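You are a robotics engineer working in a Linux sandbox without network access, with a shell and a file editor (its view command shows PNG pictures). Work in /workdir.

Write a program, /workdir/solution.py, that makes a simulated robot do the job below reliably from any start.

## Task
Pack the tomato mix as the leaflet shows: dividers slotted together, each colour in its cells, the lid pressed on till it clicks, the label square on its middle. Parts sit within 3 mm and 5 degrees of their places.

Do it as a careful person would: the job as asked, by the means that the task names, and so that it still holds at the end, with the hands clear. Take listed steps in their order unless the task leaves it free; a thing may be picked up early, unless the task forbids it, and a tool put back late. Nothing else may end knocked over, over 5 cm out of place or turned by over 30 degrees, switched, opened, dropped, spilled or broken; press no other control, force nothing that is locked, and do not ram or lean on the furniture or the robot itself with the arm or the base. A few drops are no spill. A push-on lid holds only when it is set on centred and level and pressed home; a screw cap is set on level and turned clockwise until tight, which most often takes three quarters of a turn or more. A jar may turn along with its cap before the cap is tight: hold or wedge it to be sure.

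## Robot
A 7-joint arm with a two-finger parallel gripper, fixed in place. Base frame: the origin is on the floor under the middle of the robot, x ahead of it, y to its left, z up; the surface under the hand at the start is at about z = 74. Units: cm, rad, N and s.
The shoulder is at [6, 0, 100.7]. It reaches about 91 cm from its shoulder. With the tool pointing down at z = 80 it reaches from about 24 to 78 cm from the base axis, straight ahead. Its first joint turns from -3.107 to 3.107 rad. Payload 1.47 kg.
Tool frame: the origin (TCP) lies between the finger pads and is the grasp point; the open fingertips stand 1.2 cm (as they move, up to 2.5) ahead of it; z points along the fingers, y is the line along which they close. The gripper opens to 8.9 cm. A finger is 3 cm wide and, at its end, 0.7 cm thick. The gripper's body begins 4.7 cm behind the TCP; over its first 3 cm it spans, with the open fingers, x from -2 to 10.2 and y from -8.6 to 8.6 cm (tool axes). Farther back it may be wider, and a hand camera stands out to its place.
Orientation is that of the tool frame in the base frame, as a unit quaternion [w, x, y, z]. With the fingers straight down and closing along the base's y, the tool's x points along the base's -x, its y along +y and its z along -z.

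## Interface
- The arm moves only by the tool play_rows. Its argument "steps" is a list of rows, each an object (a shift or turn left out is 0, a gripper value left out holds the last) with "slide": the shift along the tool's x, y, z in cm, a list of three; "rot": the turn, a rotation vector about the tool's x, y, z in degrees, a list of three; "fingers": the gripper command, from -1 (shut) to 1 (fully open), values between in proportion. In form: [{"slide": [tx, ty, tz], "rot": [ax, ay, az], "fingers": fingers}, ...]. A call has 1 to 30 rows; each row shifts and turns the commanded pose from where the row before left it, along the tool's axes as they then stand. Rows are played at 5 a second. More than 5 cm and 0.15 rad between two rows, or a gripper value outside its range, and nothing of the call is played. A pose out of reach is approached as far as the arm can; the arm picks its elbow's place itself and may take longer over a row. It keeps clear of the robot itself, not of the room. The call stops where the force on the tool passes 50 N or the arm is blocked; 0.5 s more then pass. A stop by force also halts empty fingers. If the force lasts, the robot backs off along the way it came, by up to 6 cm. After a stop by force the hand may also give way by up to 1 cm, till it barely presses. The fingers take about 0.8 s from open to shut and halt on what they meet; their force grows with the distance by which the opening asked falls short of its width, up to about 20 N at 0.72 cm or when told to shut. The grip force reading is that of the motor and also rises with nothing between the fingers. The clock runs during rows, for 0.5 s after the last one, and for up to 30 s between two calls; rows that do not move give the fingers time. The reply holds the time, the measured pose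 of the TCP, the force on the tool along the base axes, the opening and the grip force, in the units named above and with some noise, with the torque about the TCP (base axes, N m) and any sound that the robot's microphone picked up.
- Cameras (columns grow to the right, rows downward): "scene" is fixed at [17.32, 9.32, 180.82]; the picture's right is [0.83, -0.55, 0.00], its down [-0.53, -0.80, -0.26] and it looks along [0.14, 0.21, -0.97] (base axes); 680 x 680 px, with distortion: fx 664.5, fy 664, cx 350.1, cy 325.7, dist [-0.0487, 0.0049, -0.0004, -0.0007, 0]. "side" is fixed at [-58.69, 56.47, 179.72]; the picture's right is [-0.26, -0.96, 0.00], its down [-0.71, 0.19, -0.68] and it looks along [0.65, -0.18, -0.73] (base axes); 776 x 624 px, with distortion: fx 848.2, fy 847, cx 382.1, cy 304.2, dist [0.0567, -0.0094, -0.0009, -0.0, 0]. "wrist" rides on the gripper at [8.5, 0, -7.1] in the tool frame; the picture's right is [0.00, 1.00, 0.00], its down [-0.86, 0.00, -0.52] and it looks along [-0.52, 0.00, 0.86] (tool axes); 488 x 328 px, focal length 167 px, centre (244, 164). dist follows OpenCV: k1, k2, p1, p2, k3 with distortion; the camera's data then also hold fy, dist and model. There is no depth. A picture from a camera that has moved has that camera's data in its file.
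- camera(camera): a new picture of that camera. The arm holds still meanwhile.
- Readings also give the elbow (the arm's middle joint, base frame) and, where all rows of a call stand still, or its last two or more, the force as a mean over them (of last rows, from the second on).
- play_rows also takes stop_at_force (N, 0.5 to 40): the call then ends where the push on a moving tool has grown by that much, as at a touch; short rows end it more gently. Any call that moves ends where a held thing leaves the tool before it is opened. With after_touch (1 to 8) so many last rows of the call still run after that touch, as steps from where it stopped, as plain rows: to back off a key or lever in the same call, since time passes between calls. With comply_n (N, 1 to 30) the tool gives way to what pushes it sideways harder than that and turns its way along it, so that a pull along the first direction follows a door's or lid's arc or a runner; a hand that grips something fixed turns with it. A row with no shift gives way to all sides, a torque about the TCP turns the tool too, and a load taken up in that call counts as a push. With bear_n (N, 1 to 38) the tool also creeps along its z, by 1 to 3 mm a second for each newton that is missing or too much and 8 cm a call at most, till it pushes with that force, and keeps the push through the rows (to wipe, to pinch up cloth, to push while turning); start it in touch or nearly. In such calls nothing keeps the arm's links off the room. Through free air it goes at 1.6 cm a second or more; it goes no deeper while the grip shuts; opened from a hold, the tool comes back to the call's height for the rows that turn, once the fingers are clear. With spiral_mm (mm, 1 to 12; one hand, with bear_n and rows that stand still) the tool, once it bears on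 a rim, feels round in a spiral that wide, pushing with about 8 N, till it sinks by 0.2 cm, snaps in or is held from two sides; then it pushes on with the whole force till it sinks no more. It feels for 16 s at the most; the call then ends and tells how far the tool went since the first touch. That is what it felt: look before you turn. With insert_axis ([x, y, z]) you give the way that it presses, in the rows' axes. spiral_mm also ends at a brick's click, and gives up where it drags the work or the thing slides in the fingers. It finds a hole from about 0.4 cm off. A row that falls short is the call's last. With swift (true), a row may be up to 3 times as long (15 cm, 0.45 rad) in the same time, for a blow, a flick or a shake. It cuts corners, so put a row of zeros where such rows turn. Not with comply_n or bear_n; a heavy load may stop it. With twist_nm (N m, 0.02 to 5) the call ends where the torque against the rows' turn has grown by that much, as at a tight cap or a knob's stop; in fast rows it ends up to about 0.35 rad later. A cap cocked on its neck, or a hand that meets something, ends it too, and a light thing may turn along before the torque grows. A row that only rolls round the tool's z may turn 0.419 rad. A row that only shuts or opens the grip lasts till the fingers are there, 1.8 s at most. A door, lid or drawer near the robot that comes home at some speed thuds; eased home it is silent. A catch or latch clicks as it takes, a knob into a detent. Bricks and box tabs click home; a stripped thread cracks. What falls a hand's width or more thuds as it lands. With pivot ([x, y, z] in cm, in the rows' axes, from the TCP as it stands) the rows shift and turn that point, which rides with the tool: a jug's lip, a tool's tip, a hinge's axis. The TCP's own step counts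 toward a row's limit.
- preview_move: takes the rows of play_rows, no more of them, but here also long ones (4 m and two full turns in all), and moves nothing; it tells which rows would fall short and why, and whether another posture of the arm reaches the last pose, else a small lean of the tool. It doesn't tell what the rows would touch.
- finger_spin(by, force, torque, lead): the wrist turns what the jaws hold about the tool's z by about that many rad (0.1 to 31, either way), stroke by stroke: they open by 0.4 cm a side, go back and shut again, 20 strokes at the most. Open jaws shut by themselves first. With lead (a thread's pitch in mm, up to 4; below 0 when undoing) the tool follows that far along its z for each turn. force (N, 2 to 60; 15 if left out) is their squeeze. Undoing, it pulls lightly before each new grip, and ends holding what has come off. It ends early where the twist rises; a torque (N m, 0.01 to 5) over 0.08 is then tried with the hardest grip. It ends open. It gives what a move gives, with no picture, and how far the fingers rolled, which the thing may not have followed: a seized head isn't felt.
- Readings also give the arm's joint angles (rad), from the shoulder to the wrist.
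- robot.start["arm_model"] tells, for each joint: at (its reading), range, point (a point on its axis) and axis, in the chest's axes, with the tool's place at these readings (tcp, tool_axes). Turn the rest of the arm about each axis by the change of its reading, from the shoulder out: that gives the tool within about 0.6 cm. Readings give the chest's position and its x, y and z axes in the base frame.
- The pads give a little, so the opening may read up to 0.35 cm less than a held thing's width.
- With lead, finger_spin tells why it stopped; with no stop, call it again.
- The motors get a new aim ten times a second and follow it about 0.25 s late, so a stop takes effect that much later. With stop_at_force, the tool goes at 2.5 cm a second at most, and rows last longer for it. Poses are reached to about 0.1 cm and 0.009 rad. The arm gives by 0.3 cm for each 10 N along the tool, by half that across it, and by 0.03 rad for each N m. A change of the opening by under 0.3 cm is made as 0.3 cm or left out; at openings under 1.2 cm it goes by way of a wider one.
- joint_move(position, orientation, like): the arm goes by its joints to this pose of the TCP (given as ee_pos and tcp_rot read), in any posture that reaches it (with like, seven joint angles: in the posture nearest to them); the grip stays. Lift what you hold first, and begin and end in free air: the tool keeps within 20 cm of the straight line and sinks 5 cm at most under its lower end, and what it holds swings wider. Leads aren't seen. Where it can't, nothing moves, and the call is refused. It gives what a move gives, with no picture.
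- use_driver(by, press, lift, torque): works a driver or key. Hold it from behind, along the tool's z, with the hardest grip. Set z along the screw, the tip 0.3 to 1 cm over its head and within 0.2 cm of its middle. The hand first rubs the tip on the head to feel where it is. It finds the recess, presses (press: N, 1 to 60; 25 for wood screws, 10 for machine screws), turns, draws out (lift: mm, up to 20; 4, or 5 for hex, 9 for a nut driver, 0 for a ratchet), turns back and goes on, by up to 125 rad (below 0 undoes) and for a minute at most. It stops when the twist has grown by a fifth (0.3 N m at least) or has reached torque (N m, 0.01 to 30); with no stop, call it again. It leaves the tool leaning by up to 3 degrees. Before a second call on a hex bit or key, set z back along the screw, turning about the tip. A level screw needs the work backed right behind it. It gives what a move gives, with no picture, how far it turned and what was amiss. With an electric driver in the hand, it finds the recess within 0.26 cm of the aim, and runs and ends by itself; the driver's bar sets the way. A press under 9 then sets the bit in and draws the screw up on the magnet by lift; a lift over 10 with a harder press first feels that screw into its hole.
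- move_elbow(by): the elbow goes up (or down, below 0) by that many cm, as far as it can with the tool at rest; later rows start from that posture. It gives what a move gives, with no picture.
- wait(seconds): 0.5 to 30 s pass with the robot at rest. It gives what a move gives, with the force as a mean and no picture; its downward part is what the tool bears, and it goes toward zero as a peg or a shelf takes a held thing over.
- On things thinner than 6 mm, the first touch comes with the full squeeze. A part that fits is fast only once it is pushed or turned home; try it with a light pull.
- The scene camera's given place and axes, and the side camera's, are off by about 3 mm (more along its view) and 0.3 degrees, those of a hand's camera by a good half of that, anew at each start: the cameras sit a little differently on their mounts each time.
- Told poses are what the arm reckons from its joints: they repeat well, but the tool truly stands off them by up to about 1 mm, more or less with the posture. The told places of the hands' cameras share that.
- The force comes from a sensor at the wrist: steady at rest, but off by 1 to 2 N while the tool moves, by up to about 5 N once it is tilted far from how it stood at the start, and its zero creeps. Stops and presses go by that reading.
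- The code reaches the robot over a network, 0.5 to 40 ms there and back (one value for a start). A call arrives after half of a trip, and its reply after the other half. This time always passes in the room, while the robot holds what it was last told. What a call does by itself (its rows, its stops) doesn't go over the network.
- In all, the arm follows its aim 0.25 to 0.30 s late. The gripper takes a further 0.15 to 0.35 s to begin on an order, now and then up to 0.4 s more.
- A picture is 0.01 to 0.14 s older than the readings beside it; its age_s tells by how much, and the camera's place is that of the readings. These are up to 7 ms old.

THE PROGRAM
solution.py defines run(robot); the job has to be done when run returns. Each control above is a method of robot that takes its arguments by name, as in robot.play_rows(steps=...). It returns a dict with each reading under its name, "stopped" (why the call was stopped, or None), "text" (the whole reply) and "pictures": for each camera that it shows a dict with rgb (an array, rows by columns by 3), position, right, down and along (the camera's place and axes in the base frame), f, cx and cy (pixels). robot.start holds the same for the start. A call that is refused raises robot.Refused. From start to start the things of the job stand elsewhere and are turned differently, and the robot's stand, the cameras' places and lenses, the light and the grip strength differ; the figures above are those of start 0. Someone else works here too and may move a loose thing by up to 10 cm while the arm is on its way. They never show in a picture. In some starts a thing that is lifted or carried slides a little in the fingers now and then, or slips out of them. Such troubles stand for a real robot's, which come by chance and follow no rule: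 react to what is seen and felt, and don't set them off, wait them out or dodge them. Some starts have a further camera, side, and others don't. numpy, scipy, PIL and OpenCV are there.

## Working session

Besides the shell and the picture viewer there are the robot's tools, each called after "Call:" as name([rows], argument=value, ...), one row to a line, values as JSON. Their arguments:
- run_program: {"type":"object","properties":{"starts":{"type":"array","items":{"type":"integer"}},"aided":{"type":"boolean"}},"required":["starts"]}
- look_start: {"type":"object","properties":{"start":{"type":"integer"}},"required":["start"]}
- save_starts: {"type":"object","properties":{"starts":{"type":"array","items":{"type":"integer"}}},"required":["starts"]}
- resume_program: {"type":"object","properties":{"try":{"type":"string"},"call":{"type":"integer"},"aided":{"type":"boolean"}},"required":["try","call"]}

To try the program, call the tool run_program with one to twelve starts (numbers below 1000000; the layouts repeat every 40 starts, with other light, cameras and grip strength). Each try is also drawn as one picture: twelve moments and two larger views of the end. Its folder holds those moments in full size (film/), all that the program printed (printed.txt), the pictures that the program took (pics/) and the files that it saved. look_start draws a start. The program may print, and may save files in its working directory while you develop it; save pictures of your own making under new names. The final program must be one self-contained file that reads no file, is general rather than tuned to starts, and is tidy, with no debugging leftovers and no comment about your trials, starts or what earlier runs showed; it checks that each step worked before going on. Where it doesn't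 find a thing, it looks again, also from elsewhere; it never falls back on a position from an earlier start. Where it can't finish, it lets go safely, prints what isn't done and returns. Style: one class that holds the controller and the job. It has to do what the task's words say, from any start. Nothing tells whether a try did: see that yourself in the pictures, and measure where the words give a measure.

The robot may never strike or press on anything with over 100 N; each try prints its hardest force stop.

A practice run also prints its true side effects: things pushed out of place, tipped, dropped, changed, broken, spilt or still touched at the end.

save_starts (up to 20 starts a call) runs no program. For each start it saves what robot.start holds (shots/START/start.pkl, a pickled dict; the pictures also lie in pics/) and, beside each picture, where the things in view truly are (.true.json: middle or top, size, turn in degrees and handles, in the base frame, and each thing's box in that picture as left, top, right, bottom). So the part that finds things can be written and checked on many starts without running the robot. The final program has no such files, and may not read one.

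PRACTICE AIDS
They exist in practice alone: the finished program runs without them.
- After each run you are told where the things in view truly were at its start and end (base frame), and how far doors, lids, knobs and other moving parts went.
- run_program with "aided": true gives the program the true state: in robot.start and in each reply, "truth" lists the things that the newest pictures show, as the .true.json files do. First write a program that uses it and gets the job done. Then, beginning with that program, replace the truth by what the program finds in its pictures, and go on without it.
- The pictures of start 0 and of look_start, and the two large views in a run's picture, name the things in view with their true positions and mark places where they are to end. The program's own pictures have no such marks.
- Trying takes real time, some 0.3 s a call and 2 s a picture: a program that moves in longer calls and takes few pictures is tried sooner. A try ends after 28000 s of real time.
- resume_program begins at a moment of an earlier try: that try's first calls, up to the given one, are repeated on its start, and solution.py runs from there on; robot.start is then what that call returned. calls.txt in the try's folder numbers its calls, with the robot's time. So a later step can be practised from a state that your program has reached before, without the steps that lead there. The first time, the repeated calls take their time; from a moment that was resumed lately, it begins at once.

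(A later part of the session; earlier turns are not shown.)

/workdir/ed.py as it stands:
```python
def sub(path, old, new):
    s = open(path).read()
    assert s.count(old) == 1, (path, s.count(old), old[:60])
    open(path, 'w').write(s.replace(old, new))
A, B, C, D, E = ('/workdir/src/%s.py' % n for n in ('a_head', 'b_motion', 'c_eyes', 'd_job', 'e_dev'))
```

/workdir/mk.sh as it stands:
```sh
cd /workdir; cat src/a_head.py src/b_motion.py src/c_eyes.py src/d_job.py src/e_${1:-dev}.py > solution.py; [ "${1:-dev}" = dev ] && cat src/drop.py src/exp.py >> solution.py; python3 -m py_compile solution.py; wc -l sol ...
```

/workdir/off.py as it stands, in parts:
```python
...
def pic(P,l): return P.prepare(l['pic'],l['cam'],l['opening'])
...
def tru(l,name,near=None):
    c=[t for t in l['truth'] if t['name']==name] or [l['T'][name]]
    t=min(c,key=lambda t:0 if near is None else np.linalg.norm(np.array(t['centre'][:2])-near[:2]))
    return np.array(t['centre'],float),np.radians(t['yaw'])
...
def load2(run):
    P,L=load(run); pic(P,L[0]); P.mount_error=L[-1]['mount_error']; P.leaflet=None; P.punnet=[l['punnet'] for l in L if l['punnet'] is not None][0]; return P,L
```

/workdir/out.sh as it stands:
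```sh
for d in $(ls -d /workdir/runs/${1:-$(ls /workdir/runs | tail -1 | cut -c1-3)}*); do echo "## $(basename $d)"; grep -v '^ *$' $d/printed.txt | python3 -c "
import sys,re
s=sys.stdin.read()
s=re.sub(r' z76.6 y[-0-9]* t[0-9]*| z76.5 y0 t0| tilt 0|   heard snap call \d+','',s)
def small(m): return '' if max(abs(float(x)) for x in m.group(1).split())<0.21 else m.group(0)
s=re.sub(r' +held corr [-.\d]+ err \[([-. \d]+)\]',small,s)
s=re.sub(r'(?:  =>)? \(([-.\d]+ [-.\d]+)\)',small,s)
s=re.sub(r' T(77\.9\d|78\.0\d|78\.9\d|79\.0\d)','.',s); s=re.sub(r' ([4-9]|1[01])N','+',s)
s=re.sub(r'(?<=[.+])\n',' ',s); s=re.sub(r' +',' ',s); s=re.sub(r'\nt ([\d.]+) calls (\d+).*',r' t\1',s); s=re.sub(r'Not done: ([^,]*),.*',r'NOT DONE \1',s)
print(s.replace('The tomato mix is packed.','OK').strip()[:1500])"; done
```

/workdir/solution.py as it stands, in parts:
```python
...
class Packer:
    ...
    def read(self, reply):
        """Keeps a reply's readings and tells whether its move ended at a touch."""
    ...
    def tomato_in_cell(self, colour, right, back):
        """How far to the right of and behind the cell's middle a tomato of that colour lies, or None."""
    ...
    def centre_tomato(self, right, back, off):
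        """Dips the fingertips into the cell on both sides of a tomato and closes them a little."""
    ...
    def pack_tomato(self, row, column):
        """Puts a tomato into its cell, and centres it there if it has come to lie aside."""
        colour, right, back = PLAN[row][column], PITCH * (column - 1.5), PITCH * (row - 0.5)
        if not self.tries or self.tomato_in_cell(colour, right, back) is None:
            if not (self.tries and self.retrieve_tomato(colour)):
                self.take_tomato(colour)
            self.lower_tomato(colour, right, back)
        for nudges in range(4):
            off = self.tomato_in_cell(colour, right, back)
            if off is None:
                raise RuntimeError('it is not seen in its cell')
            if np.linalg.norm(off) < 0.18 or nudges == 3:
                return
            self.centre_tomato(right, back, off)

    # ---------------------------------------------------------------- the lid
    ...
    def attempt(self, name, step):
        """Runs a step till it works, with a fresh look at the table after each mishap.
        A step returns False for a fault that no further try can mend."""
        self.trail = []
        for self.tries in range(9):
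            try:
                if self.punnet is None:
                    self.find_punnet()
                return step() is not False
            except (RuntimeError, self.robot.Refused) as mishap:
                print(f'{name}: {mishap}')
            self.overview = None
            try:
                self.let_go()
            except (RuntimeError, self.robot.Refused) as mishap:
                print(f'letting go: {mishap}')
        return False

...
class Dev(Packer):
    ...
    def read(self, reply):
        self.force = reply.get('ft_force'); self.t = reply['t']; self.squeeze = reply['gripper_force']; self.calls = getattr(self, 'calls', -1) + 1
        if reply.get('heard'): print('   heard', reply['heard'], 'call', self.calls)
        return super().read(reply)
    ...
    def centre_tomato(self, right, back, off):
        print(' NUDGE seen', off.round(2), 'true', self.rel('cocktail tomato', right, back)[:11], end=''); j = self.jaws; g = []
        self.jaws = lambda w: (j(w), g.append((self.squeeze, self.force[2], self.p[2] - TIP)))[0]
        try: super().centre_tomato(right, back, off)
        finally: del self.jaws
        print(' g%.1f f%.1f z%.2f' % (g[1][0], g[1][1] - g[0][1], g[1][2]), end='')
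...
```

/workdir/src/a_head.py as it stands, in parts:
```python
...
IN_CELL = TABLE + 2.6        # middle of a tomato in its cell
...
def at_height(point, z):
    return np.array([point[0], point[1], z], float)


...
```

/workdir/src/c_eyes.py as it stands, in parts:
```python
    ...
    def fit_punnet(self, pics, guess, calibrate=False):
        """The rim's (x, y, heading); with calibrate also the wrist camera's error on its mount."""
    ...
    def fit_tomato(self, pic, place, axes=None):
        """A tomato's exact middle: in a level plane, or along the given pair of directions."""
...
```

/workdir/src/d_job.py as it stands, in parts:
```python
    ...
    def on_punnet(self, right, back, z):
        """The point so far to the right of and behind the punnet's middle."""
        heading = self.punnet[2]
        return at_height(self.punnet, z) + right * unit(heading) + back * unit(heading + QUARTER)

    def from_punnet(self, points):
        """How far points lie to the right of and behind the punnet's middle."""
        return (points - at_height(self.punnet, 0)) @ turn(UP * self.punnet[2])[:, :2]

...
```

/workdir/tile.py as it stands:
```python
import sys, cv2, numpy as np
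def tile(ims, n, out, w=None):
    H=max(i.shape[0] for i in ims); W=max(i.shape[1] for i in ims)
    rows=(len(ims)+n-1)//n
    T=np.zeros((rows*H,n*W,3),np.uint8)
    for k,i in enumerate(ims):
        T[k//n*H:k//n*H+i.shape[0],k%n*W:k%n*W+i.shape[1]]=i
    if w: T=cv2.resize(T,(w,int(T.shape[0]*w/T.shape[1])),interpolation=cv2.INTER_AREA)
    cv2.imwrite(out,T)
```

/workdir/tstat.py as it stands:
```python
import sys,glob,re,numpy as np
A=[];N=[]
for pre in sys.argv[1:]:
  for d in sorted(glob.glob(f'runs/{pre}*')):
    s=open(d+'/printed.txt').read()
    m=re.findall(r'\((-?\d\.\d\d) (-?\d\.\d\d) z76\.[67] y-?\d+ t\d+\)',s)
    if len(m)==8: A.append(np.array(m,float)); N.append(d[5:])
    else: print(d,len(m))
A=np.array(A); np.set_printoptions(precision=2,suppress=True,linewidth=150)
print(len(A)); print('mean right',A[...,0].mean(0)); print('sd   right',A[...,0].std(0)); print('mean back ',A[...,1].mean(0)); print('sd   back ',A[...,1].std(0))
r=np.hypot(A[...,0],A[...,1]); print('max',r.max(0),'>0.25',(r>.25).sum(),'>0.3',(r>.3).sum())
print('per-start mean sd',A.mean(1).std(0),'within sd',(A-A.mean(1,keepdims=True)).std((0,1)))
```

Call:
run_program(starts=[112,116,121,113,124,125,126,127], aided=true)

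```text
start 112: the program ran to its end; ended at 768 s after 522 calls; force stops 0; side effects: none; picture: runs/078_start112/film.png
truly, at the start (base frame, cm): long divider middle [65.0, 10.9, 76.1], turned -68.0 degrees; short divider middle [53.9, 6.4, 76.1], turned -68.0 degrees; short divider middle [57.6, 7.9, 76.1], turned -68.0 degrees; short divider middle [61.3, 9.4, 76.1], turned -68.0 degrees; cocktail tomato middle [36.7, 53.7, 76.0], turned -129.0 degrees; cocktail tomato middle [40.1, 68.5, 76.0], turned -82.0 degrees; cocktail tomato middle [27.2, 52.7, 76.0], turned -35.0 degrees; cocktail tomato middle [41.1, 59.0, 76.0], turned 12.0 degrees; cocktail tomato middle [45.4, 64.2, 76.0], turned 59.0 degrees; cocktail tomato middle [31.5, 58.0, 76.0], turned 106.0 degrees; cocktail tomato middle [35.8, 63.3, 76.0], turned 153.0 degrees; cocktail tomato middle [32.4, 48.4, 76.0], turned -160.0 degrees; tomato label middle [15.5, 66.9, 81.0], turned -54.0 degrees; domed lid middle [67.8, 25.1, 75.0], turned -44.0 degrees; cell punnet middle [44.5, 33.9, 76.6], turned -45.0 degrees; pulp tray middle [36.3, 58.5, 74.7], turned -39.0 degrees
truly, at the end (base frame, cm): long divider middle [44.6, 34.2, 76.5], turned -45.0 degrees; short divider middle [48.0, 30.8, 76.5], turned 45.0 degrees; short divider middle [41.1, 37.6, 76.5], turned -135.0 degrees; short divider middle [44.6, 34.1, 76.5], turned 45.0 degrees; cocktail tomato middle [37.8, 37.5, 76.6], turned -141.0 degrees; cocktail tomato middle [51.4, 30.8, 76.6], turned -95.0 degrees; cocktail tomato middle [44.5, 30.7, 76.6], turned -66.0 degrees; cocktail tomato middle [48.0, 27.3, 76.6], turned 1.0 degrees; cocktail tomato middle [41.1, 41.0, 76.6], turned 45.0 degrees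; cocktail tomato middle [44.6, 37.4, 76.6], turned 77.0 degrees; cocktail tomato middle [47.9, 34.2, 76.6], turned 133.0 degrees; cocktail tomato middle [41.1, 34.1, 76.6], turned -169.0 degrees; tomato label middle [44.5, 34.1, 80.0], turned -45.0 degrees; domed lid middle [44.6, 34.1, 79.0], turned -45.0 degrees; cell punnet middle [44.6, 34.1, 76.6], turned -45.0 degrees; pulp tray middle [36.3, 58.5, 74.7], turned -39.0 degrees
r 67 lean 0 w 6.8 True 5N o4.60   held corr 0.00 err [0.03 0.04 0.13] tilt 0   held corr 0.00 err [0.03 0.03 0.12] tilt 0 T78.03   heard snap call 464

   label skew 0 pitch 20 [ 1.5  0.5  0.4  1.9 -1.7  1.2  0.8] [-0.12  0.01  0.1 ] bent [0.09 0.06] true [0.16 0.48] punnet [0.05 0.06] true [ 0.09 -0.02] seen [0.07 0.04]  => label (-0.07 -0.07 z80.0 y0 t0) lid (0.00 0.00 z79.0 y0 t0)
The tomato mix is packed.
t 768.2 calls 522 [0, 43, 238, 267, 291, 309, 327, 345, 363, 381, 399, 417, 446, 466]

start 116: the program ran to its end; ended at 492 s after 364 calls; force stops 0; side effects: none; picture: runs/078_start116/film.png
truly, at the start (base frame, cm): long divider middle [56.3, 8.6, 76.1], turned -48.0 degrees; short divider middle [47.4, 0.6, 76.1], turned -48.0 degrees; short divider middle [50.3, 3.3, 76.1], turned -48.0 degrees; short divider middle [53.3, 6.0, 76.1], turned -48.0 degrees; cocktail tomato middle [14.9, 45.3, 76.0], turned -133.0 degrees; cocktail tomato middle [19.3, 59.8, 76.0], turned -86.0 degrees; cocktail tomato middle [5.2, 45.0, 76.0], turned -39.0 degrees; cocktail tomato middle [19.5, 50.2, 76.0], turned 8.0 degrees; cocktail tomato middle [24.2, 55.1, 76.0], turned 55.0 degrees; cocktail tomato middle [9.9, 49.9, 76.0], turned 102.0 degrees; cocktail tomato middle [14.6, 54.9, 76.0], turned 149.0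 degrees; cocktail tomato middle [10.2, 40.3, 76.0], turned -164.0 degrees; tomato label middle [3.2, 57.1, 81.0], turned -22.0 degrees; domed lid middle [68.4, 21.4, 75.0], turned -33.0 degrees; narrow label dispenser middle [5.3, 62.4, 77.6], turned -22.0 degrees; pulp tray middle [14.7, 50.1, 74.7], turned -43.0 degrees
truly, at the end (base frame, cm): long divider middle [37.4, 34.2, 76.5], turned 135.0 degrees; short divider middle [40.9, 30.8, 76.5], turned 45.0 degrees; short divider middle [37.4, 34.2, 76.5], turned 45.0 degrees; short divider middle [34.0, 37.6, 76.5], turned 45.0 degrees; cocktail tomato middle [30.6, 37.5, 76.6], turned -173.0 degrees; cocktail tomato middle [44.3, 30.8, 76.6], turned -119.0 degrees; cocktail tomato middle [34.0, 40.9, 76.6], turned -87.0 degrees; cocktail tomato middle [40.9, 27.4, 76.6], turned -29.0 degrees; cocktail tomato middle [37.5, 30.8, 76.6], turned 28.0 degrees; cocktail tomato middle [37.4, 37.6, 76.6], turned 60.0 degrees; cocktail tomato middle [40.8, 34.1, 76.6], turned 119.0 degrees; cocktail tomato middle [34.1, 34.1, 76.6], turned 151.0 degrees; tomato label middle [37.6, 34.2, 80.0], turned -45.0 degrees; domed lid middle [37.5, 34.1, 79.0], turned 135.0 degrees; cell punnet middle [37.5, 34.1, 76.6], turned -45.0 degrees; leaflet middle [54.6, 57.7, 87.3], turned -51.0 degrees
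6 lean 0 w 6.8 True 5N o4.59   held corr 0.00 err [ 0.04  0.06 -0.04] tilt 0   held corr 0.00 err [ 0.   -0.06 -0.02] tilt 0 T77.96   heard snap call 298

   label skew 0 pitch 30 [ 0.2  0.6  1.7  2.6 -2.1  1.1  0.6] [-0.05  0.11  0.1 ] bent [0.11 0.14] true [0.04 0.41] punnet [0.09 0.05] true [ 0.11 -0.09] seen [0.05 0.15]  => label (-0.00 0.14 z80.0 y0 t0) lid (0.00 0.00 z79.0 y0 t0)
The tomato mix is packed.
t 492.3 calls 360 [0, 43, 67, 91, 115, 133, 151, 169, 187, 205, 244, 262, 280, 300]

start 121: the program ran to its end; ended at 458 s after 335 calls; force stops 0; side effects: none; picture: runs/078_start121/film.png
truly, at the start (base frame, cm): long divider middle [67.1, 12.2, 76.1], turned -53.0 degrees; short divider middle [57.5, 5.0, 76.1], turned -53.0 degrees; short divider middle [60.7, 7.4, 76.1], turned -53.0 degrees; short divider middle [63.9, 9.8, 76.1], turned -53.0 degrees; cocktail tomato middle [30.8, 48.7, 76.0], turned -143.0 degrees; cocktail tomato middle [37.6, 62.3, 76.0], turned -96.0 degrees; cocktail tomato middle [21.3, 50.0, 76.0], turned -49.0 degrees; cocktail tomato middle [36.2, 52.7, 76.0], turned -2.0 degrees; cocktail tomato middle [41.7, 56.8, 76.0], turned 45.0 degrees; cocktail tomato middle [26.7, 54.1, 76.0], turned 92.0 degrees; cocktail tomato middle [32.1, 58.2, 76.0], turned 139.0 degrees; cocktail tomato middle [25.3, 44.6, 76.0], turned -174.0 degrees; tomato label middle [25.7, 73.5, 81.0], turned -53.0 degrees; domed lid middle [78.1, 22.5, 75.0], turned 142.0 degrees; pulp tray middle [31.5, 53.4, 74.7], turned -53.0 degrees; cell punnet middle [48.1, 37.5, 76.6], turned -45.0 degrees
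truly, at the end (base frame, cm): long divider middle [48.2, 37.6, 76.5], turned -45.0 degrees; short divider middle [48.2, 37.6, 76.5], turned 45.0 degrees; short divider middle [44.8, 41.0, 76.5], turned 45.0 degrees; short divider middle [51.6, 34.2, 76.5], turned 45.0 degrees; cocktail tomato middle [41.4, 40.9, 76.6], turned -164.0 degrees; cocktail tomato middle [54.9, 34.3, 76.6], turned -114.0 degrees; cocktail tomato middle [44.8, 44.3, 76.6], turned -76.0 degrees; cocktail tomato middle [51.6, 30.9, 76.6], turned -20.0 degrees; cocktail tomato middle [48.2, 34.2, 76.6], turned 34.0 degrees; cocktail tomato middle [48.3, 40.9, 76.6], turned 69.0 degrees; cocktail tomato middle [51.6, 37.7, 76.6], turned 115.0 degrees; cocktail tomato middle [44.9, 37.6, 76.6], turned 163.0 degrees; tomato label middle [48.3, 37.6, 80.0], turned -45.0 degrees; domed lid middle [48.2, 37.5, 79.0], turned 135.0 degrees; cell punnet middle [48.2, 37.5, 76.6], turned -45.0 degrees; pulp tray middle [31.5, 53.4, 74.7], turned -53.0 degrees
lean 20 w 6.8 True 4N o4.60   held corr 0.00 err [-0.16  0.01  0.13] tilt 0   held corr 0.00 err [-0.22 -0.02  0.12] tilt 0 T78.10   heard snap call 277

   label skew 0 pitch 20 [ 1.6  0.6 -0.   1.7 -1.8  0.9  0.7] [-0.09  0.04  0.1 ] bent [0.2  0.05] true [0.24 0.38] punnet [0.01 0.08] true [ 0.09 -0.04] seen [-0.02  0.17]  => label (0.00 0.14 z80.0 y0 t0) lid (0.00 0.00 z79.0 y0 t0)
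The tomato mix is packed.
t 458.3 calls 335 [0, 43, 67, 91, 115, 133, 151, 169, 187, 205, 223, 241, 259, 279]

start 113: the program ran to its end; ended at 742 s after 499 calls; force stops 0; side effects: none; picture: runs/078_start113/film.png
truly, at the start (base frame, cm): long divider middle [46.2, -29.5, 76.1], turned -94.0 degrees; short divider middle [34.3, -28.6, 76.1], turned -94.0 degrees; short divider middle [38.3, -28.9, 76.1], turned -94.0 degrees; short divider middle [42.2, -29.2, 76.1], turned -94.0 degrees; cocktail tomato middle [46.7, 22.4, 76.0], turned 173.0 degrees; cocktail tomato middle [61.0, 27.4, 76.0], turned -140.0 degrees; cocktail tomato middle [40.8, 30.0, 76.0], turned -93.0 degrees; cocktail tomato middle [53.4, 21.5, 76.0], turned -46.0 degrees; cocktail tomato middle [60.2, 20.6, 76.0], turned 1.0 degrees; cocktail tomato middle [47.5, 29.1, 76.0], turned 48.0 degrees; cocktail tomato middle [54.3, 28.2, 76.0], turned 95.0 degrees; cocktail tomato middle [39.9, 23.3, 76.0], turned 142.0 degrees; tomato label middle [42.5, 45.8, 81.0], turned -108.0 degrees; domed lid middle [65.6, -27.6, 75.0], turned -166.0 degrees; pulp tray middle [50.5, 25.3, 74.7], turned -97.0 degrees; narrow label dispenser middle [47.9, 44.0, 77.6], turned -108.0 degrees
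truly, at the end (base frame, cm): long divider middle [50.7, 2.6, 76.5], turned 90.0 degrees; short divider middle [50.7, -2.3, 76.5], turned 0.0 degrees; short divider middle [50.7, 2.5, 76.5], turned 0.0 degrees; short divider middle [50.7, 7.4, 76.5], turned 0.0 degrees; cocktail tomato middle [48.3, 9.7, 76.6], turned 143.0 degrees; cocktail tomato middle [53.0, -4.8, 76.6], turned -168.0 degrees; cocktail tomato middle [53.1, 9.7, 76.6], turned -137.0 degrees; cocktail tomato middle [48.2, -4.7, 76.6], turned -76.0 degrees; cocktail tomato middle [48.3, 0.0, 76.6], turned -21.0 degrees; cocktail tomato middle [53.1, 4.8, 76.6], turned 11.0 degrees; cocktail tomato middle [53.0, 0.0, 76.6], turned 72.0 degrees; cocktail tomato middle [48.4, 4.9, 76.6], turned 109.0 degrees; tomato label middle [50.7, 2.5, 80.0], turned -90.0 degrees; domed lid middle [50.7, 2.5, 79.0], turned -90.0 degrees; cell punnet middle [50.7, 2.5, 76.6], turned -90.0 degrees; pulp tray middle [50.5, 25.3, 74.7], turned -97.0 degrees
66 lean 0 w 6.8 True 6N o4.64   held corr 0.00 err [-0.05 -0.02  0.02] tilt 0   held corr 0.00 err [-0.05  0.02 -0.01] tilt 0 T77.92   heard snap call 441

   label skew 0 pitch 20 [ 1.4  0.6 -0.   1.8 -1.2  1.5  0.8] [0.07 0.13 0.1 ] bent [0.16 0.06] true [0.08 0.45] punnet [0.02 0.01] true [-0.01 -0.05] seen [0.03 0.03]  => label (0.00 0.00 z80.0 y0 t0) lid (0.00 0.00 z79.0 y0 t0)
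The tomato mix is packed.
t 742.2 calls 499 [0, 122, 152, 221, 250, 268, 286, 304, 322, 340, 358, 376, 394, 443]

start 124: the program ran to its end; ended at 452 s after 337 calls; force stops 0; side effects: none; picture: runs/078_start124/film.png
truly, at the start (base frame, cm): long divider middle [46.7, 20.7, 76.1], turned -43.0 degrees; short divider middle [38.5, 11.9, 76.1], turned -43.0 degrees; short divider middle [41.2, 14.8, 76.1], turned -43.0 degrees; short divider middle [43.9, 17.8, 76.1], turned -43.0 degrees; cocktail tomato middle [13.4, 50.9, 76.0], turned -138.0 degrees; cocktail tomato middle [18.9, 65.1, 76.0], turned -91.0 degrees; cocktail tomato middle [3.8, 51.4, 76.0], turned -44.0 degrees; cocktail tomato middle [18.4, 55.5, 76.0], turned 3.0 degrees; cocktail tomato middle [23.5, 60.0, 76.0], turned 50.0 degrees; cocktail tomato middle [8.8, 55.9, 76.0], turned 97.0 degrees; cocktail tomato middle [13.9, 60.5, 76.0], turned 144.0 degrees; cocktail tomato middle [8.4, 46.3, 76.0], turned -169.0 degrees; tomato label middle [6.8, 78.1, 81.0], turned -66.0 degrees; domed lid middle [68.9, 30.4, 75.0], turned 19.0 degrees; cell punnet middle [30.4, 41.0, 76.6], turned -45.0 degrees; divider rack middle [42.6, 16.3, 74.7], turned -43.0 degrees
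truly, at the end (base frame, cm): long divider middle [30.4, 41.3, 76.5], turned 135.0 degrees; short divider middle [27.0, 44.7, 76.5], turned 45.0 degrees; short divider middle [33.9, 37.8, 76.5], turned 45.0 degrees; short divider middle [30.4, 41.3, 76.5], turned 45.0 degrees; cocktail tomato middle [23.6, 44.6, 76.6], turned -169.0 degrees; cocktail tomato middle [37.2, 37.8, 76.6], turned -127.0 degrees; cocktail tomato middle [26.9, 48.0, 76.6], turned -94.0 degrees; cocktail tomato middle [33.8, 34.5, 76.6], turned -24.0 degrees; cocktail tomato middle [30.3, 37.8, 76.6], turned 20.0 degrees; cocktail tomato middle [30.3, 44.6, 76.6], turned 46.0 degrees; cocktail tomato middle [33.7, 41.2, 76.6], turned 109.0 degrees; cocktail tomato middle [27.0, 41.3, 76.6], turned 154.0 degrees; tomato label middle [30.4, 41.3, 80.0], turned -43.0 degrees; domed lid middle [30.4, 41.2, 79.0], turned 135.0 degrees; cell punnet middle [30.4, 41.2, 76.6], turned -45.0 degrees; pulp tray middle [13.6, 55.7, 74.7], turned -48.0 degrees
an 0 w 6.8 True 6N o4.59   held corr 0.00 err [ 0.02 -0.03  0.15] tilt 0   held corr 0.00 err [0.05 0.05 0.16] tilt 0 T78.07   heard snap call 277

   label skew 10 pitch 15 [ 1.5  1.1  0.8  1.2 -2.1  1.6  0.5] [-0.01  0.05  0.1 ] bent [-0.04  0.11] true [-0.03  0.49] punnet [0.01 0.01] true [ 0.04 -0.01] seen [-0.06  0.08]  => label (-0.07 0.07 z80.0 y2 t0) lid (0.00 0.00 z79.0 y0 t0)
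The tomato mix is packed.
t 452.1 calls 336 [0, 43, 67, 91, 115, 133, 151, 169, 187, 205, 223, 241, 259, 279]

start 125: the program ran to its end; ended at 623 s after 432 calls; force stops 0; side effects: none; picture: runs/078_start125/film.png
truly, at the start (base frame, cm): long divider middle [50.5, 16.7, 76.1], turned -64.0 degrees; short divider middle [39.7, 11.4, 76.1], turned -64.0 degrees; short divider middle [43.3, 13.2, 76.1], turned -64.0 degrees; short divider middle [46.9, 14.9, 76.1], turned -64.0 degrees; cocktail tomato middle [22.9, 53.0, 76.0], turned -145.0 degrees; cocktail tomato middle [30.1, 66.4, 76.0], turned -98.0 degrees; cocktail tomato middle [13.4, 54.7, 76.0], turned -51.0 degrees; cocktail tomato middle [28.4, 56.9, 76.0], turned -4.0 degrees; cocktail tomato middle [34.0, 60.8, 76.0], turned 43.0 degrees; cocktail tomato middle [19.0, 58.6, 76.0], turned 90.0 degrees; cocktail tomato middle [24.6, 62.5, 76.0], turned 137.0 degrees; cocktail tomato middle [17.3, 49.1, 76.0], turned -176.0 degrees; tomato label middle [0.0, 61.7, 81.0], turned -56.0 degrees; domed lid middle [63.1, 29.9, 75.0], turned -35.0 degrees; cell punnet middle [33.9, 37.5, 76.6], turned -45.0 degrees; pulp tray middle [23.7, 57.8, 74.7], turned -55.0 degrees
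truly, at the end (base frame, cm): long divider middle [34.1, 37.5, 76.5], turned 135.0 degrees; short divider middle [30.7, 41.0, 76.5], turned 45.0 degrees; short divider middle [34.1, 37.5, 76.5], turned 45.0 degrees; short divider middle [37.5, 34.1, 76.5], turned 45.0 degrees; cocktail tomato middle [27.4, 40.9, 76.6], turned -169.0 degrees; cocktail tomato middle [40.9, 34.0, 76.6], turned -126.0 degrees; cocktail tomato middle [30.9, 44.2, 76.6], turned -93.0 degrees; cocktail tomato middle [37.5, 30.6, 76.6], turned -25.0 degrees; cocktail tomato middle [34.2, 34.1, 76.6], turned 20.0 degrees; cocktail tomato middle [34.1, 40.8, 76.6], turned 55.0 degrees; cocktail tomato middle [37.6, 37.4, 76.6], turned 111.0 degrees; cocktail tomato middle [30.8, 37.5, 76.6], turned 155.0 degrees; tomato label middle [34.0, 37.5, 80.0], turned -45.0 degrees; domed lid middle [34.1, 37.5, 79.0], turned 135.0 degrees; cell punnet middle [34.1, 37.5, 76.6], turned -45.0 degrees; pulp tray middle [23.7, 57.8, 74.7], turned -55.0 degrees
3 lean 0 w 6.8 True 3N o4.60   held corr 0.00 err [ 0.19 -0.   -0.02] tilt 0   held corr 0.00 err [ 0.15 -0.1  -0.09] tilt 0 T77.90   heard snap call 374

   label skew 0 pitch 20 [ 1.3  1.   1.2  1.8 -1.9  2.   0.7] [0.1  0.04 0.1 ] bent [0.21 0.04] true [0.09 0.46] punnet [0.1  0.01] true [-0.05  0.04] seen [ 0.01 -0.07]  => label (-0.07 -0.07 z80.0 y0 t0) lid (0.00 0.00 z79.0 y0 t0)
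The tomato mix is packed.
t 622.5 calls 432 [0, 43, 75, 99, 166, 189, 207, 236, 254, 272, 290, 308, 326, 376]

start 126: the program ran to its end; ended at 448 s after 335 calls; force stops 0; side effects: none; picture: runs/078_start126/film.png
truly, at the start (base frame, cm): long divider middle [52.0, 20.9, 76.1], turned -14.0 degrees; short divider middle [49.1, 9.2, 76.1], turned -14.0 degrees; short divider middle [50.1, 13.1, 76.1], turned -14.0 degrees; short divider middle [51.0, 17.0, 76.1], turned -14.0 degrees; cocktail tomato middle [14.8, 47.1, 76.0], turned -133.0 degrees; cocktail tomato middle [19.0, 61.7, 76.0], turned -86.0 degrees; cocktail tomato middle [5.2, 46.8, 76.0], turned -39.0 degrees; cocktail tomato middle [19.4, 52.1, 76.0], turned 8.0 degrees; cocktail tomato middle [24.0, 57.1, 76.0], turned 55.0 degrees; cocktail tomato middle [9.8, 51.7, 76.0], turned 102.0 degrees; cocktail tomato middle [14.4, 56.7, 76.0], turned 149.0 degrees; cocktail tomato middle [10.2, 42.1, 76.0], turned -164.0 degrees; tomato label middle [13.5, 69.1, 81.0], turned -14.0 degrees; domed lid middle [46.9, 48.8, 75.0], turned -43.0 degrees; pulp tray middle [14.6, 51.9, 74.7], turned -43.0 degrees
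truly, at the end (base frame, cm): long divider middle [33.9, 37.7, 76.5], turned 135.0 degrees; short divider middle [37.3, 34.2, 76.5], turned 45.0 degrees; short divider middle [34.0, 37.7, 76.5], turned 45.0 degrees; short divider middle [30.5, 41.1, 76.5], turned 45.0 degrees; cocktail tomato middle [27.1, 41.1, 76.6], turned -176.0 degrees; cocktail tomato middle [40.6, 34.2, 76.6], turned -119.0 degrees; cocktail tomato middle [30.5, 44.5, 76.6], turned -87.0 degrees; cocktail tomato middle [37.3, 30.8, 76.6], turned -31.0 degrees; cocktail tomato middle [33.9, 34.3, 76.6], turned 28.0 degrees; cocktail tomato middle [33.9, 41.1, 76.6], turned 61.0 degrees; cocktail tomato middle [37.3, 37.6, 76.6], turned 121.0 degrees; cocktail tomato middle [30.5, 37.8, 76.6], turned 149.0 degrees; tomato label middle [33.9, 37.8, 80.0], turned -45.0 degrees; domed lid middle [33.9, 37.7, 79.0], turned -45.0 degrees; cell punnet middle [33.9, 37.7, 76.6], turned -45.0 degrees; pulp tray middle [14.6, 51.9, 74.7], turned -43.0 degrees
 lean 0 w 6.8 True 5N o4.61   held corr 0.00 err [0.17 0.05 0.01] tilt 0   held corr 0.00 err [ 0.13 -0.04  0.12] tilt 1 T78.02   heard snap call 277

   label skew 0 pitch 20 [ 1.6  0.6  0.   2.3  0.3 -1.  -1.6] [-0.06  0.03  0.1 ] bent [0.07 0.07] true [0.1  0.52] punnet [ 0.03 -0.01] true [ 0.1  -0.05] seen [-0.04  0.07]  => label (-0.07 0.07 z80.0 y0 t0) lid (0.00 0.00 z79.0 y0 t0)
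The tomato mix is packed.
t 448.3 calls 335 [0, 43, 67, 91, 115, 133, 151, 169, 187, 205, 223, 241, 259, 279]

start 127: the program ran to its end; ended at 496 s after 350 calls; force stops 0; side effects: none; picture: runs/078_start127/film.png
truly, at the start (base frame, cm): long divider middle [57.8, -25.3, 76.1], turned -96.0 degrees; short divider middle [45.9, -24.1, 76.1], turned -96.0 degrees; short divider middle [49.8, -24.5, 76.1], turned -96.0 degrees; short divider middle [53.8, -24.9, 76.1], turned -96.0 degrees; cocktail tomato middle [51.0, 26.4, 76.0], turned -179.0 degrees; cocktail tomato middle [64.5, 33.4, 76.0], turned -132.0 degrees; cocktail tomato middle [44.1, 33.1, 76.0], turned -85.0 degrees; cocktail tomato middle [57.8, 26.5, 76.0], turned -38.0 degrees; cocktail tomato middle [64.6, 26.6, 76.0], turned 9.0 degrees; cocktail tomato middle [50.9, 33.2, 76.0], turned 56.0 degrees; cocktail tomato middle [57.7, 33.3, 76.0], turned 103.0 degrees; cocktail tomato middle [44.2, 26.3, 76.0], turned 150.0 degrees; tomato label middle [47.0, 52.0, 81.0], turned -118.0 degrees; domed lid middle [80.5, -17.4, 75.0], turned 91.0 degrees; cell punnet middle [55.5, 7.5, 76.6], turned -90.0 degrees; pulp tray middle [54.3, 29.9, 74.7], turned -89.0 degrees
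truly, at the end (base frame, cm): long divider middle [55.5, 7.6, 76.5], turned 90.0 degrees; short divider middle [55.5, 2.8, 76.5], turned 0.0 degrees; short divider middle [55.5, 12.4, 76.5], turned 0.0 degrees; short divider middle [55.5, 7.6, 76.5], turned 0.0 degrees; cocktail tomato middle [53.1, 14.7, 76.6], turned 146.0 degrees; cocktail tomato middle [57.9, 0.4, 76.6], turned -163.0 degrees; cocktail tomato middle [57.9, 14.7, 76.6], turned -126.0 degrees; cocktail tomato middle [53.2, 0.3, 76.6], turned -69.0 degrees; cocktail tomato middle [53.3, 5.1, 76.6], turned -15.0 degrees; cocktail tomato middle [57.9, 9.9, 76.6], turned 20.0 degrees; cocktail tomato middle [57.9, 5.2, 76.6], turned 75.0 degrees; cocktail tomato middle [53.2, 9.9, 76.6], turned 113.0 degrees; tomato label middle [55.5, 7.6, 80.0], turned -90.0 degrees; domed lid middle [55.6, 7.6, 79.0], turned -90.0 degrees; cell punnet middle [55.6, 7.6, 76.6], turned -90.0 degrees; pulp tray middle [54.3, 29.9, 74.7], turned -89.0 degrees
 w 6.8 True 24N o5.18   held corr 0.00 err [ 0.11 -0.03 -0.02] tilt 0   held corr 0.00 err [ 0.09 -0.02  0.01] tilt 0 T78.06   heard snap call 292

   label skew 0 pitch 20 [ 1.4  1.  -0.   1.1 -1.1  1.6  0.6] [ 0.08 -0.03  0.1 ] bent [0.13 0.1 ] true [-0.01  0.58] punnet [ 0.09 -0.  ] true [-0.01  0.08] seen [ 0.01 -0.07]  => label (-0.00 -0.10 z80.0 y0 t0) lid (0.00 0.00 z79.0 y0 t0)
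The tomato mix is packed.
t 495.8 calls 350 [0, 43, 67, 92, 116, 134, 152, 170, 188, 206, 224, 242, 260, 294]
```

```bash
cd /workdir && python3 tstat.py 078; sh out.sh 078 | cut -c1-700
```

```text
8
mean right [ 0.02  0.01  0.02  0.01  0.02  0.03 -0.   -0.02]
sd   right [0.06 0.07 0.08 0.09 0.08 0.07 0.08 0.11]
mean back  [-0.01  0.03  0.01 -0.03 -0.04 -0.04 -0.04 -0.02]
sd   back  [0.04 0.06 0.08 0.04 0.06 0.04 0.07 0.09]
max [0.12 0.11 0.18 0.14 0.18 0.17 0.15 0.22] >0.25 0 >0.3 0
per-start mean sd [0.06 0.03] within sd [0.06 0.06]
## 078_start112
.. short divider 1: it slipped out of the fingers
 MISHAP at call 51 log 10 [61.3 9.5 84. ] [ 0.3 0.4 -0.1 1.8 0.1 0.9 1.3]
short divider 1: it slipped out of the fingers
 MISHAP at call 84 log 17 [52.3 17.6 86. ] [ 0.3 0.2 0.1 2.1 -0. 0.8 0.9]
short divider 1: it slipped out of the fingers
 MISHAP at call 127 log 26 [43. 27.6 86. ] [ 0.7 0.1 -0.1 2.2 0. 0.8 1.9]
short divider 1: it slipped out of the fingers
 MISHAP at call 175 log 35 [38.2 25.1 76.7] [ 0.5 0.2 0.2 2.5 -0.1 0.5 1.3]
 turn_up_divider touch 0.51 stand_divider touch 1.3.. .. .. ++++++++ NUDGE seen [ 0.02 -0.18] true (0.09 -0.22 g1.9 f2.4 z77.81
 lid r 67 lean 0 w 6.8 True+ o4.60. label skew 0 pitch 20 [ 1.5 0.5 0.4 1.9 -1.7 1.2 0.8] [-0.12 0.01 0.1 ] bent [0.09 0.06] true [0.16 0.48] punnet [0.05 0.06] true [ 0.09 -0.02] seen [0.07 0.04] => label (-0.07 -0.07 z80.0 y0 t0) lid (0.00 0.00 z79.0 y0 t0)
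OK t 768.2 calls 522 [0, 43, 238, 267, 291, 309, 327, 345, 363, 381, 399, 417, 446, 466]
## 078_start113
long divider: it slipped out of the fingers
 MISHAP at call 28 log 7 [49.4 -5.8 86. ] [-0.3 0. 0.2 2.3 -0. 0.8 -0.8]
 stand_divider touch 2.0.. .. short divider 2: it slipped out of the fingers
 MISHAP at call 161 log 23 [ 42.5 -18.4 86. ] [-0.4 -0. -0.1 2.4 -0. 0.8 0.6]
 stand_divider touch 0.58.. => (0.00 0.00 z76.5 y-1 t0)
.. ++++++++ lid r 66 lean 0 w 6.8 True+ o4.64. label skew 0 pitch 20 [ 1.4 0.6 -0. 1.8 -1.2 1.5 0.8] [0.07 0.13 0.1 ] bent [0.16 0.06] true [0.08 0.45] punnet [0.02 0.01] true [-0.01 -0.05] seen [0.03 0.03] => label (0.00 0.00 z80.0 y0 t0) lid (0.00 0.00 z79.0 y0 t0)
OK t 742.2 calls 499 [0, 122, 152, 221, 250, 268, 286, 304, 322, 340, 358, 376, 394, 443]
## 078_start116
.. .. .. .. ++++++ NUDGE seen [-0.16 -0.12] true (-0.06 -0.0 g6.3 f3.8 z77.82 NUDGE seen [-0.23 -0.02] true (-0.27 0.02 g0.7 f1.7 z77.86++ lid r 66 lean 0 w 6.8 True+ o4.59. label skew 0 pitch 30 [ 0.2 0.6 1.7 2.6 -2.1 1.1 0.6] [-0.05 0.11 0.1 ] bent [0.11 0.14] true [0.04 0.41] punnet [0.09 0.05] true [ 0.11 -0.09] seen [0.05 0.15] => label (-0.00 0.14 z80.0 y0 t0) lid (0.00 0.00 z79.0 y0 t0)
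OK t 492.3 calls 360 [0, 43, 67, 91, 115, 133, 151, 169, 187, 205, 244, 262, 280, 300]
## 078_start121
.. .. .. .. ++++++++ lid r 76 lean 20 w 6.8 True+ o4.60 held corr 0.00 err [-0.22 -0.02 0.12] T78.10
 label skew 0 pitch 20 [ 1.6 0.6 -0. 1.7 -1.8 0.9 0.7] [-0.09 0.04 0.1 ] bent [0.2 0.05] true [0.24 0.38] punnet [0.01 0.08] true [ 0.09 -0.04] seen [-0.02 0.17] => label (0.00 0.14 z80.0 y0 t0) lid (0.00 0.00 z79.0 y0 t0)
OK t 458.3 calls 335 [0, 43, 67, 91, 115, 133, 151, 169, 187, 205, 223, 241, 259, 279]
## 078_start124
.. .. .. .. => (0.08 0.07 z76.5 y0 t1)
++++++++ lid r 70 lean 0 w 6.8 True+ o4.59. label skew 10 pitch 15 [ 1.5 1.1 0.8 1.2 -2.1 1.6 0.5] [-0.01 0.05 0.1 ] bent [-0.04 0.11] true [-0.03 0.49] punnet [0.01 0.01] true [ 0.04 -0.01] seen [-0.06 0.08] => label (-0.07 0.07 z80.0 y2 t0) lid (0.00 0.00 z79.0 y0 t0)
OK t 452.1 calls 336 [0, 43, 67, 91, 115, 133, 151, 169, 187, 205, 223, 241, 259, 279]
## 078_start125
.. T80.97 T81.00.. .. short divider 3: it slipped out of the fingers
 MISHAP at call 108 log 16 [44.1 20.4 86. ] [ 0.2 0. 0.3 2.3 -0. 0.8 1.1]
 turn_up_divider touch 0.55 stand_divider touch 1.42.. +++ NUDGE seen [0.15 0.1 ] true (0.09 0.08 g2.9 f3.7 z77.83+++++ lid r 64 lean 0 w 6.8 True+ o4.56lid: it slipped out of the fingers
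 MISHAP at call 334 log 50 [62.3 29.3 80.4] [ 0.5 0.7 -0.1 1.5 0.1 0.9 1.1]
 lid r 63 lean 0 w 6.8 True 3N o4.60. label skew 0 pitch 20 [ 1.3 1. 1.2 1.8 -1.9 2. 0.7] [0.1 0.04 0.1 ] bent [0.21 0.04] true [0.09 0.46] punnet [0.1 0.01] true [-0.05 0.04] seen [ 0.01 -0.07] => label (-0.07 -0.07 z80.0 y0 t0) lid (0.00 0.00 z79.0 y0 t0)
OK t 622.5 calls 432 [0, 43, 75, 99, 166, 189, 207, 236, 254, 272, 290, 308, 326, 376]
## 078_start126
.. .. tilt 1.. .. ++++++++ lid r 64 lean 0 w 6.8 True+ o4.61 tilt 1. label skew 0 pitch 20 [ 1.6 0.6 0. 2.3 0.3 -1. -1.6] [-0.06 0.03 0.1 ] bent [0.07 0.07] true [0.1 0.52] punnet [ 0.03 -0.01] true [ 0.1 -0.05] seen [-0.04 0.07] => label (-0.07 0.07 z80.0 y0 t0) lid (0.00 0.00 z79.0 y0 t0)
OK t 448.3 calls 335 [0, 43, 67, 91, 115, 133, 151, 169, 187, 205, 223, 241, 259, 279]
## 078_start127
.. .. .. .. ++++++++ lid r 77 lean 38 w 7.6 False+ o4.93 rest_lid touch 1.07 lid r 50 lean 0 w 6.8 True 24N o5.18. label skew 0 pitch 20 [ 1.4 1. -0. 1.1 -1.1 1.6 0.6] [ 0.08 -0.03 0.1 ] bent [0.13 0.1 ] true [-0.01 0.58] punnet [ 0.09 -0. ] true [-0.01 0.08] seen [ 0.01 -0.07] => label (-0.00 -0.10 z80.0 y0 t0) lid (0.00 0.00 z79.0 y0 t0)
OK t 495.8 calls 350 [0, 43, 67, 92, 116, 134, 152, 170, 188, 206, 224, 242, 260, 294]
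```

```bash
cd /workdir && grep -n NUDGE runs/078_start116/printed.txt; cat > t_n.py <<'E'
from off import *
np.set_printoptions(precision=2,suppress=True,linewidth=170)
P,L=load2('078_start116'); ims=[]
for l in L:
    if l['tag'] in('tomato_in_cell','lower_tomato'):
        P.punnet=l['punnet']; p=pic(P,l); x,sh=P.fit_punnet([p],P.punnet); t=tru(l,'cell punnet')[0]
        r,b=P.from_punnet(l['p'])+[0,5.5*(l['tag']=='tomato_in_cell')]; cell=P.on_punnet(r,b,IN_CELL)
        tt=tru(l,'cocktail tomato',cell)[0]; e=P.fit_tomato(p,cell) if l['tag']=='tomato_in_cell' else None
        print(l['call'],l['tag'][:9],np.array([r,b]),'true punnet',t[:2],'est-true',-P.from_punnet(t),'rim-true',P.from_punnet(at_height(x,0))-P.from_punnet(t),'%.2f'%sh,'' if e is None else ('tom seen-true',P.from_punnet(e)-P.from_punnet(tt),'true off',P.from_punnet(tt)-P.from_punnet(t)-[r,b]))
        if 215<l['call']<250 and e is not None: ims.append(cv2.resize(l['pic']['rgb'][100:300,120:370],None,fx=2,fy=2,interpolation=cv2.INTER_CUBIC))
cv2.imwrite('v/n116.png',np.hstack(ims)[...,::-1])
E
python3 t_n.py
```

```text
5: 7N (-0.03 0.03 z76.6 y-38 t0) 7N (0.05 0.08 z76.6 y16 t0) 10N (0.06 0.05 z76.6 y-17 t0) 7N (-0.00 -0.05 z76.6 y16 t0) 8N (0.01 0.06 z76.6 y-42 t0) 8N NUDGE seen [-0.16 -0.12] true (-0.06 -0.0 g6.3 f3.8 z77.82 NUDGE seen [-0.23 -0.02] true (-0.27 0.02 g0.7 f1.7 z77.86 (0.01 0.02 z76.6 y16 t0) 7N (0.02 -0.01 z76.6 y-16 t0) 8N (-0.04 0.03 z76.6 y16 t0)
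126 lower_tom [-7.21 -2.29] true punnet [37.4 34.1] est-true [-0.03  0.11] rim-true [0.03 0.05] 0.89 
133 tomato_in [-7.13 -2.37] true punnet [37.4 34.1] est-true [-0.02  0.1 ] rim-true [0.05 0.11] 0.78 ('tom seen-true', array([0.05, 0.02]), 'true off', array([-0.1 ,  0.01]))
144 lower_tom [-2.42 -2.36] true punnet [37.4 34.1] est-true [-0.   0.1] rim-true [0.   0.05] 0.76 
151 tomato_in [-2.37 -2.42] true punnet [37.4 34.1] est-true [0.   0.09] rim-true [0.01 0.09] 0.98 ('tom seen-true', array([-0.03, -0.  ]), 'true off', array([0.03, 0.1 ]))
162 lower_tom [ 2.39 -2.42] true punnet [37.4 34.1] est-true [0.   0.09] rim-true [-0.01 -0.02] 0.89 
169 tomato_in [ 2.41 -2.39] true punnet [37.4 34.1] est-true [0.   0.08] rim-true [-0.03  0.1 ] 0.99 ('tom seen-true', array([-0.06,  0.07]), 'true off', array([0.05, 0.04]))
180 lower_tom [ 7.21 -2.28] true punnet [37.4 34.1] est-true [-0.01  0.08] rim-true [-0.03 -0.  ] 0.89 
187 tomato_in [ 7.22 -2.35] true punnet [37.4 34.1] est-true [-0.01  0.07] rim-true [-0.05  0.09] 0.99 ('tom seen-true', array([-0.04,  0.13]), 'true off', array([-0.02, -0.1 ]))
198 lower_tom [-7.12  2.3 ] true punnet [37.4 34.1] est-true [-0.02  0.08] rim-true [ 0.01 -0.01] 0.97 
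205 tomato_in [-7.23  2.47] true punnet [37.4 34.1] est-true [-0.02  0.06] rim-true [0.01 0.03] 0.95 ('tom seen-true', array([ 0.03, -0.08]), 'true off', array([ 0.03, -0.02]))
216 lower_tom [-2.44  2.53] true punnet [37.4 34.1] est-true [-0.01  0.05] rim-true [ 0.01 -0.04] 0.94 
223 tomato_in [-2.43  2.42] true punnet [37.4 34.1] est-true [-0.01  0.04] rim-true [0.01 0.07] 0.98 ('tom seen-true', array([-0.08, -0.06]), 'true off', array([-0.03, -0.07]))
234 tomato_in [-2.41  2.41] true punnet [37.4 34.1] est-true [-0.    0.05] rim-true [0.03 0.03] 0.99 ('tom seen-true', array([ 0.11, -0.08]), 'true off', array([-0.26,  0.01]))
244 tomato_in [-2.38  2.38] true punnet [37.4 34.1] est-true [0.01 0.04] rim-true [0.05 0.04] 0.97 ('tom seen-true', array([-0.06, -0.07]), 'true off', array([-0.01,  0.04]))
255 lower_tom [2.46 2.5 ] true punnet [37.4 34.1] est-true [0.02 0.04] rim-true [-0.   -0.05] 1.00 
262 tomato_in [2.37 2.43] true punnet [37.4 34.1] est-true [0.02 0.03] rim-true [-0.    0.03] 0.99 ('tom seen-true', array([-0.03, -0.08]), 'true off', array([ 0.04, -0.04]))
273 lower_tom [7.22 2.4 ] true punnet [37.4 34.1] est-true [0.01 0.03] rim-true [-0.05 -0.05] 0.92 
280 tomato_in [7.2  2.47] true punnet [37.4 34.1] est-true [0.   0.02] rim-true [-0.05 -0.01] 0.97 ('tom seen-true', array([ 0.01, -0.07]), 'true off', array([-0.04, -0.04]))
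```

```bash
cd /workdir && python3 - <<'E'
from ed import *
sub(D,'''        for nudges in range(4):
            off = self.tomato_in_cell(colour, right, back)
            if off is None:
                raise RuntimeError('it is not seen in its cell')
            if np.linalg.norm(off) < 0.18 or nudges == 3:
                return
            self.centre_tomato(right, back, off)
''','''        for nudges_left in range(4, -1, -1):
            off = self.tomato_in_cell(colour, right, back)
            if off is None:
                raise RuntimeError('it is not seen in its cell')
            if np.linalg.norm(off) < 0.2:
                return
            if nudges_left:
                self.centre_tomato(right, back, off)
        print(f'{colour} tomato in row {row + 1}: it stays {np.linalg.norm(off):.2f} cm off the middle of its cell')
''')
sub(D,"for self.tries in range(9):","for self.tries in range(12):")
E
sh mk.sh run; awk 'length>120' solution.py | wc -l; diff run_074.py solution.py
python3 - <<'E'
import ast,re
s=open('/workdir/solution.py').read(); t=ast.parse(s)
names=[n.name for n in ast.walk(t) if isinstance(n,ast.FunctionDef)]+[x.id for n in t.body if isinstance(n,ast.Assign) for y in n.targets for x in ast.walk(y) if isinstance(x,ast.Name)]
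print('unused',[n for n in set(names) if len(re.findall(r'\b'+n+r'\b',s))<2], re.findall(r'truth|open\(|pickle',s))
E
```

```text
1644 solution.py
0
44a45
> FORWARD = 0.07               # seen from behind, a tomato in its cell seems to lie so much farther forward
306c307
<     def by_joints(self, p, R, q, splits=3):
---
>     def by_joints(self, p, R, q, splits=5):
1013,1017c1014,1016
<         A small change is taken over only by the share trust."""
<         x, share = self.fit_punnet(pics, self.punnet)
<         if share > 0.5:
<             self.punnet = x if apart(x, self.punnet) > 0.4 else self.punnet + trust * (x - self.punnet)
<         elif share < 0.25:
---
>         A small change is taken over only by the share trust. Gives the rim as these pictures show it."""
>         rim, share = self.fit_punnet(pics, self.punnet)
>         if share < 0.25:
1019a1019,1022
>         if share < 0.5:
>             return self.punnet
>         self.punnet = rim if apart(rim, self.punnet) > 0.4 else self.punnet + trust * (rim - self.punnet)
>         return rim
1314c1317,1319
<         pic, cell = self.look(), self.on_punnet(right, back, IN_CELL)
---
>         pic = self.look()
>         rim = self.follow_punnet(pic, trust=0.3)
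>         cell = self.placed(np.array([right, back - FORWARD, 0]), rim, IN_CELL)
1318c1323
<                 return self.from_punnet(place if exact is None else exact) - [right, back]
---
>                 return self.from_punnet(place if exact is None else exact) - self.from_punnet(cell)
1362c1367
<         for nudges in range(4):
---
>         for nudges_left in range(4, -1, -1):
1366c1371
<             if np.linalg.norm(off) < 0.2 or nudges == 3:
---
>             if np.linalg.norm(off) < 0.2:
1368c1373,1375
<             self.centre_tomato(right, back, off)
---
>             if nudges_left:
>                 self.centre_tomato(right, back, off)
>         print(f'{colour} tomato in row {row + 1}: it stays {np.linalg.norm(off):.2f} cm off the middle of its cell')
1609c1616
<         for self.tries in range(9):
---
>         for self.tries in range(12):
unused ['__init__'] []
```

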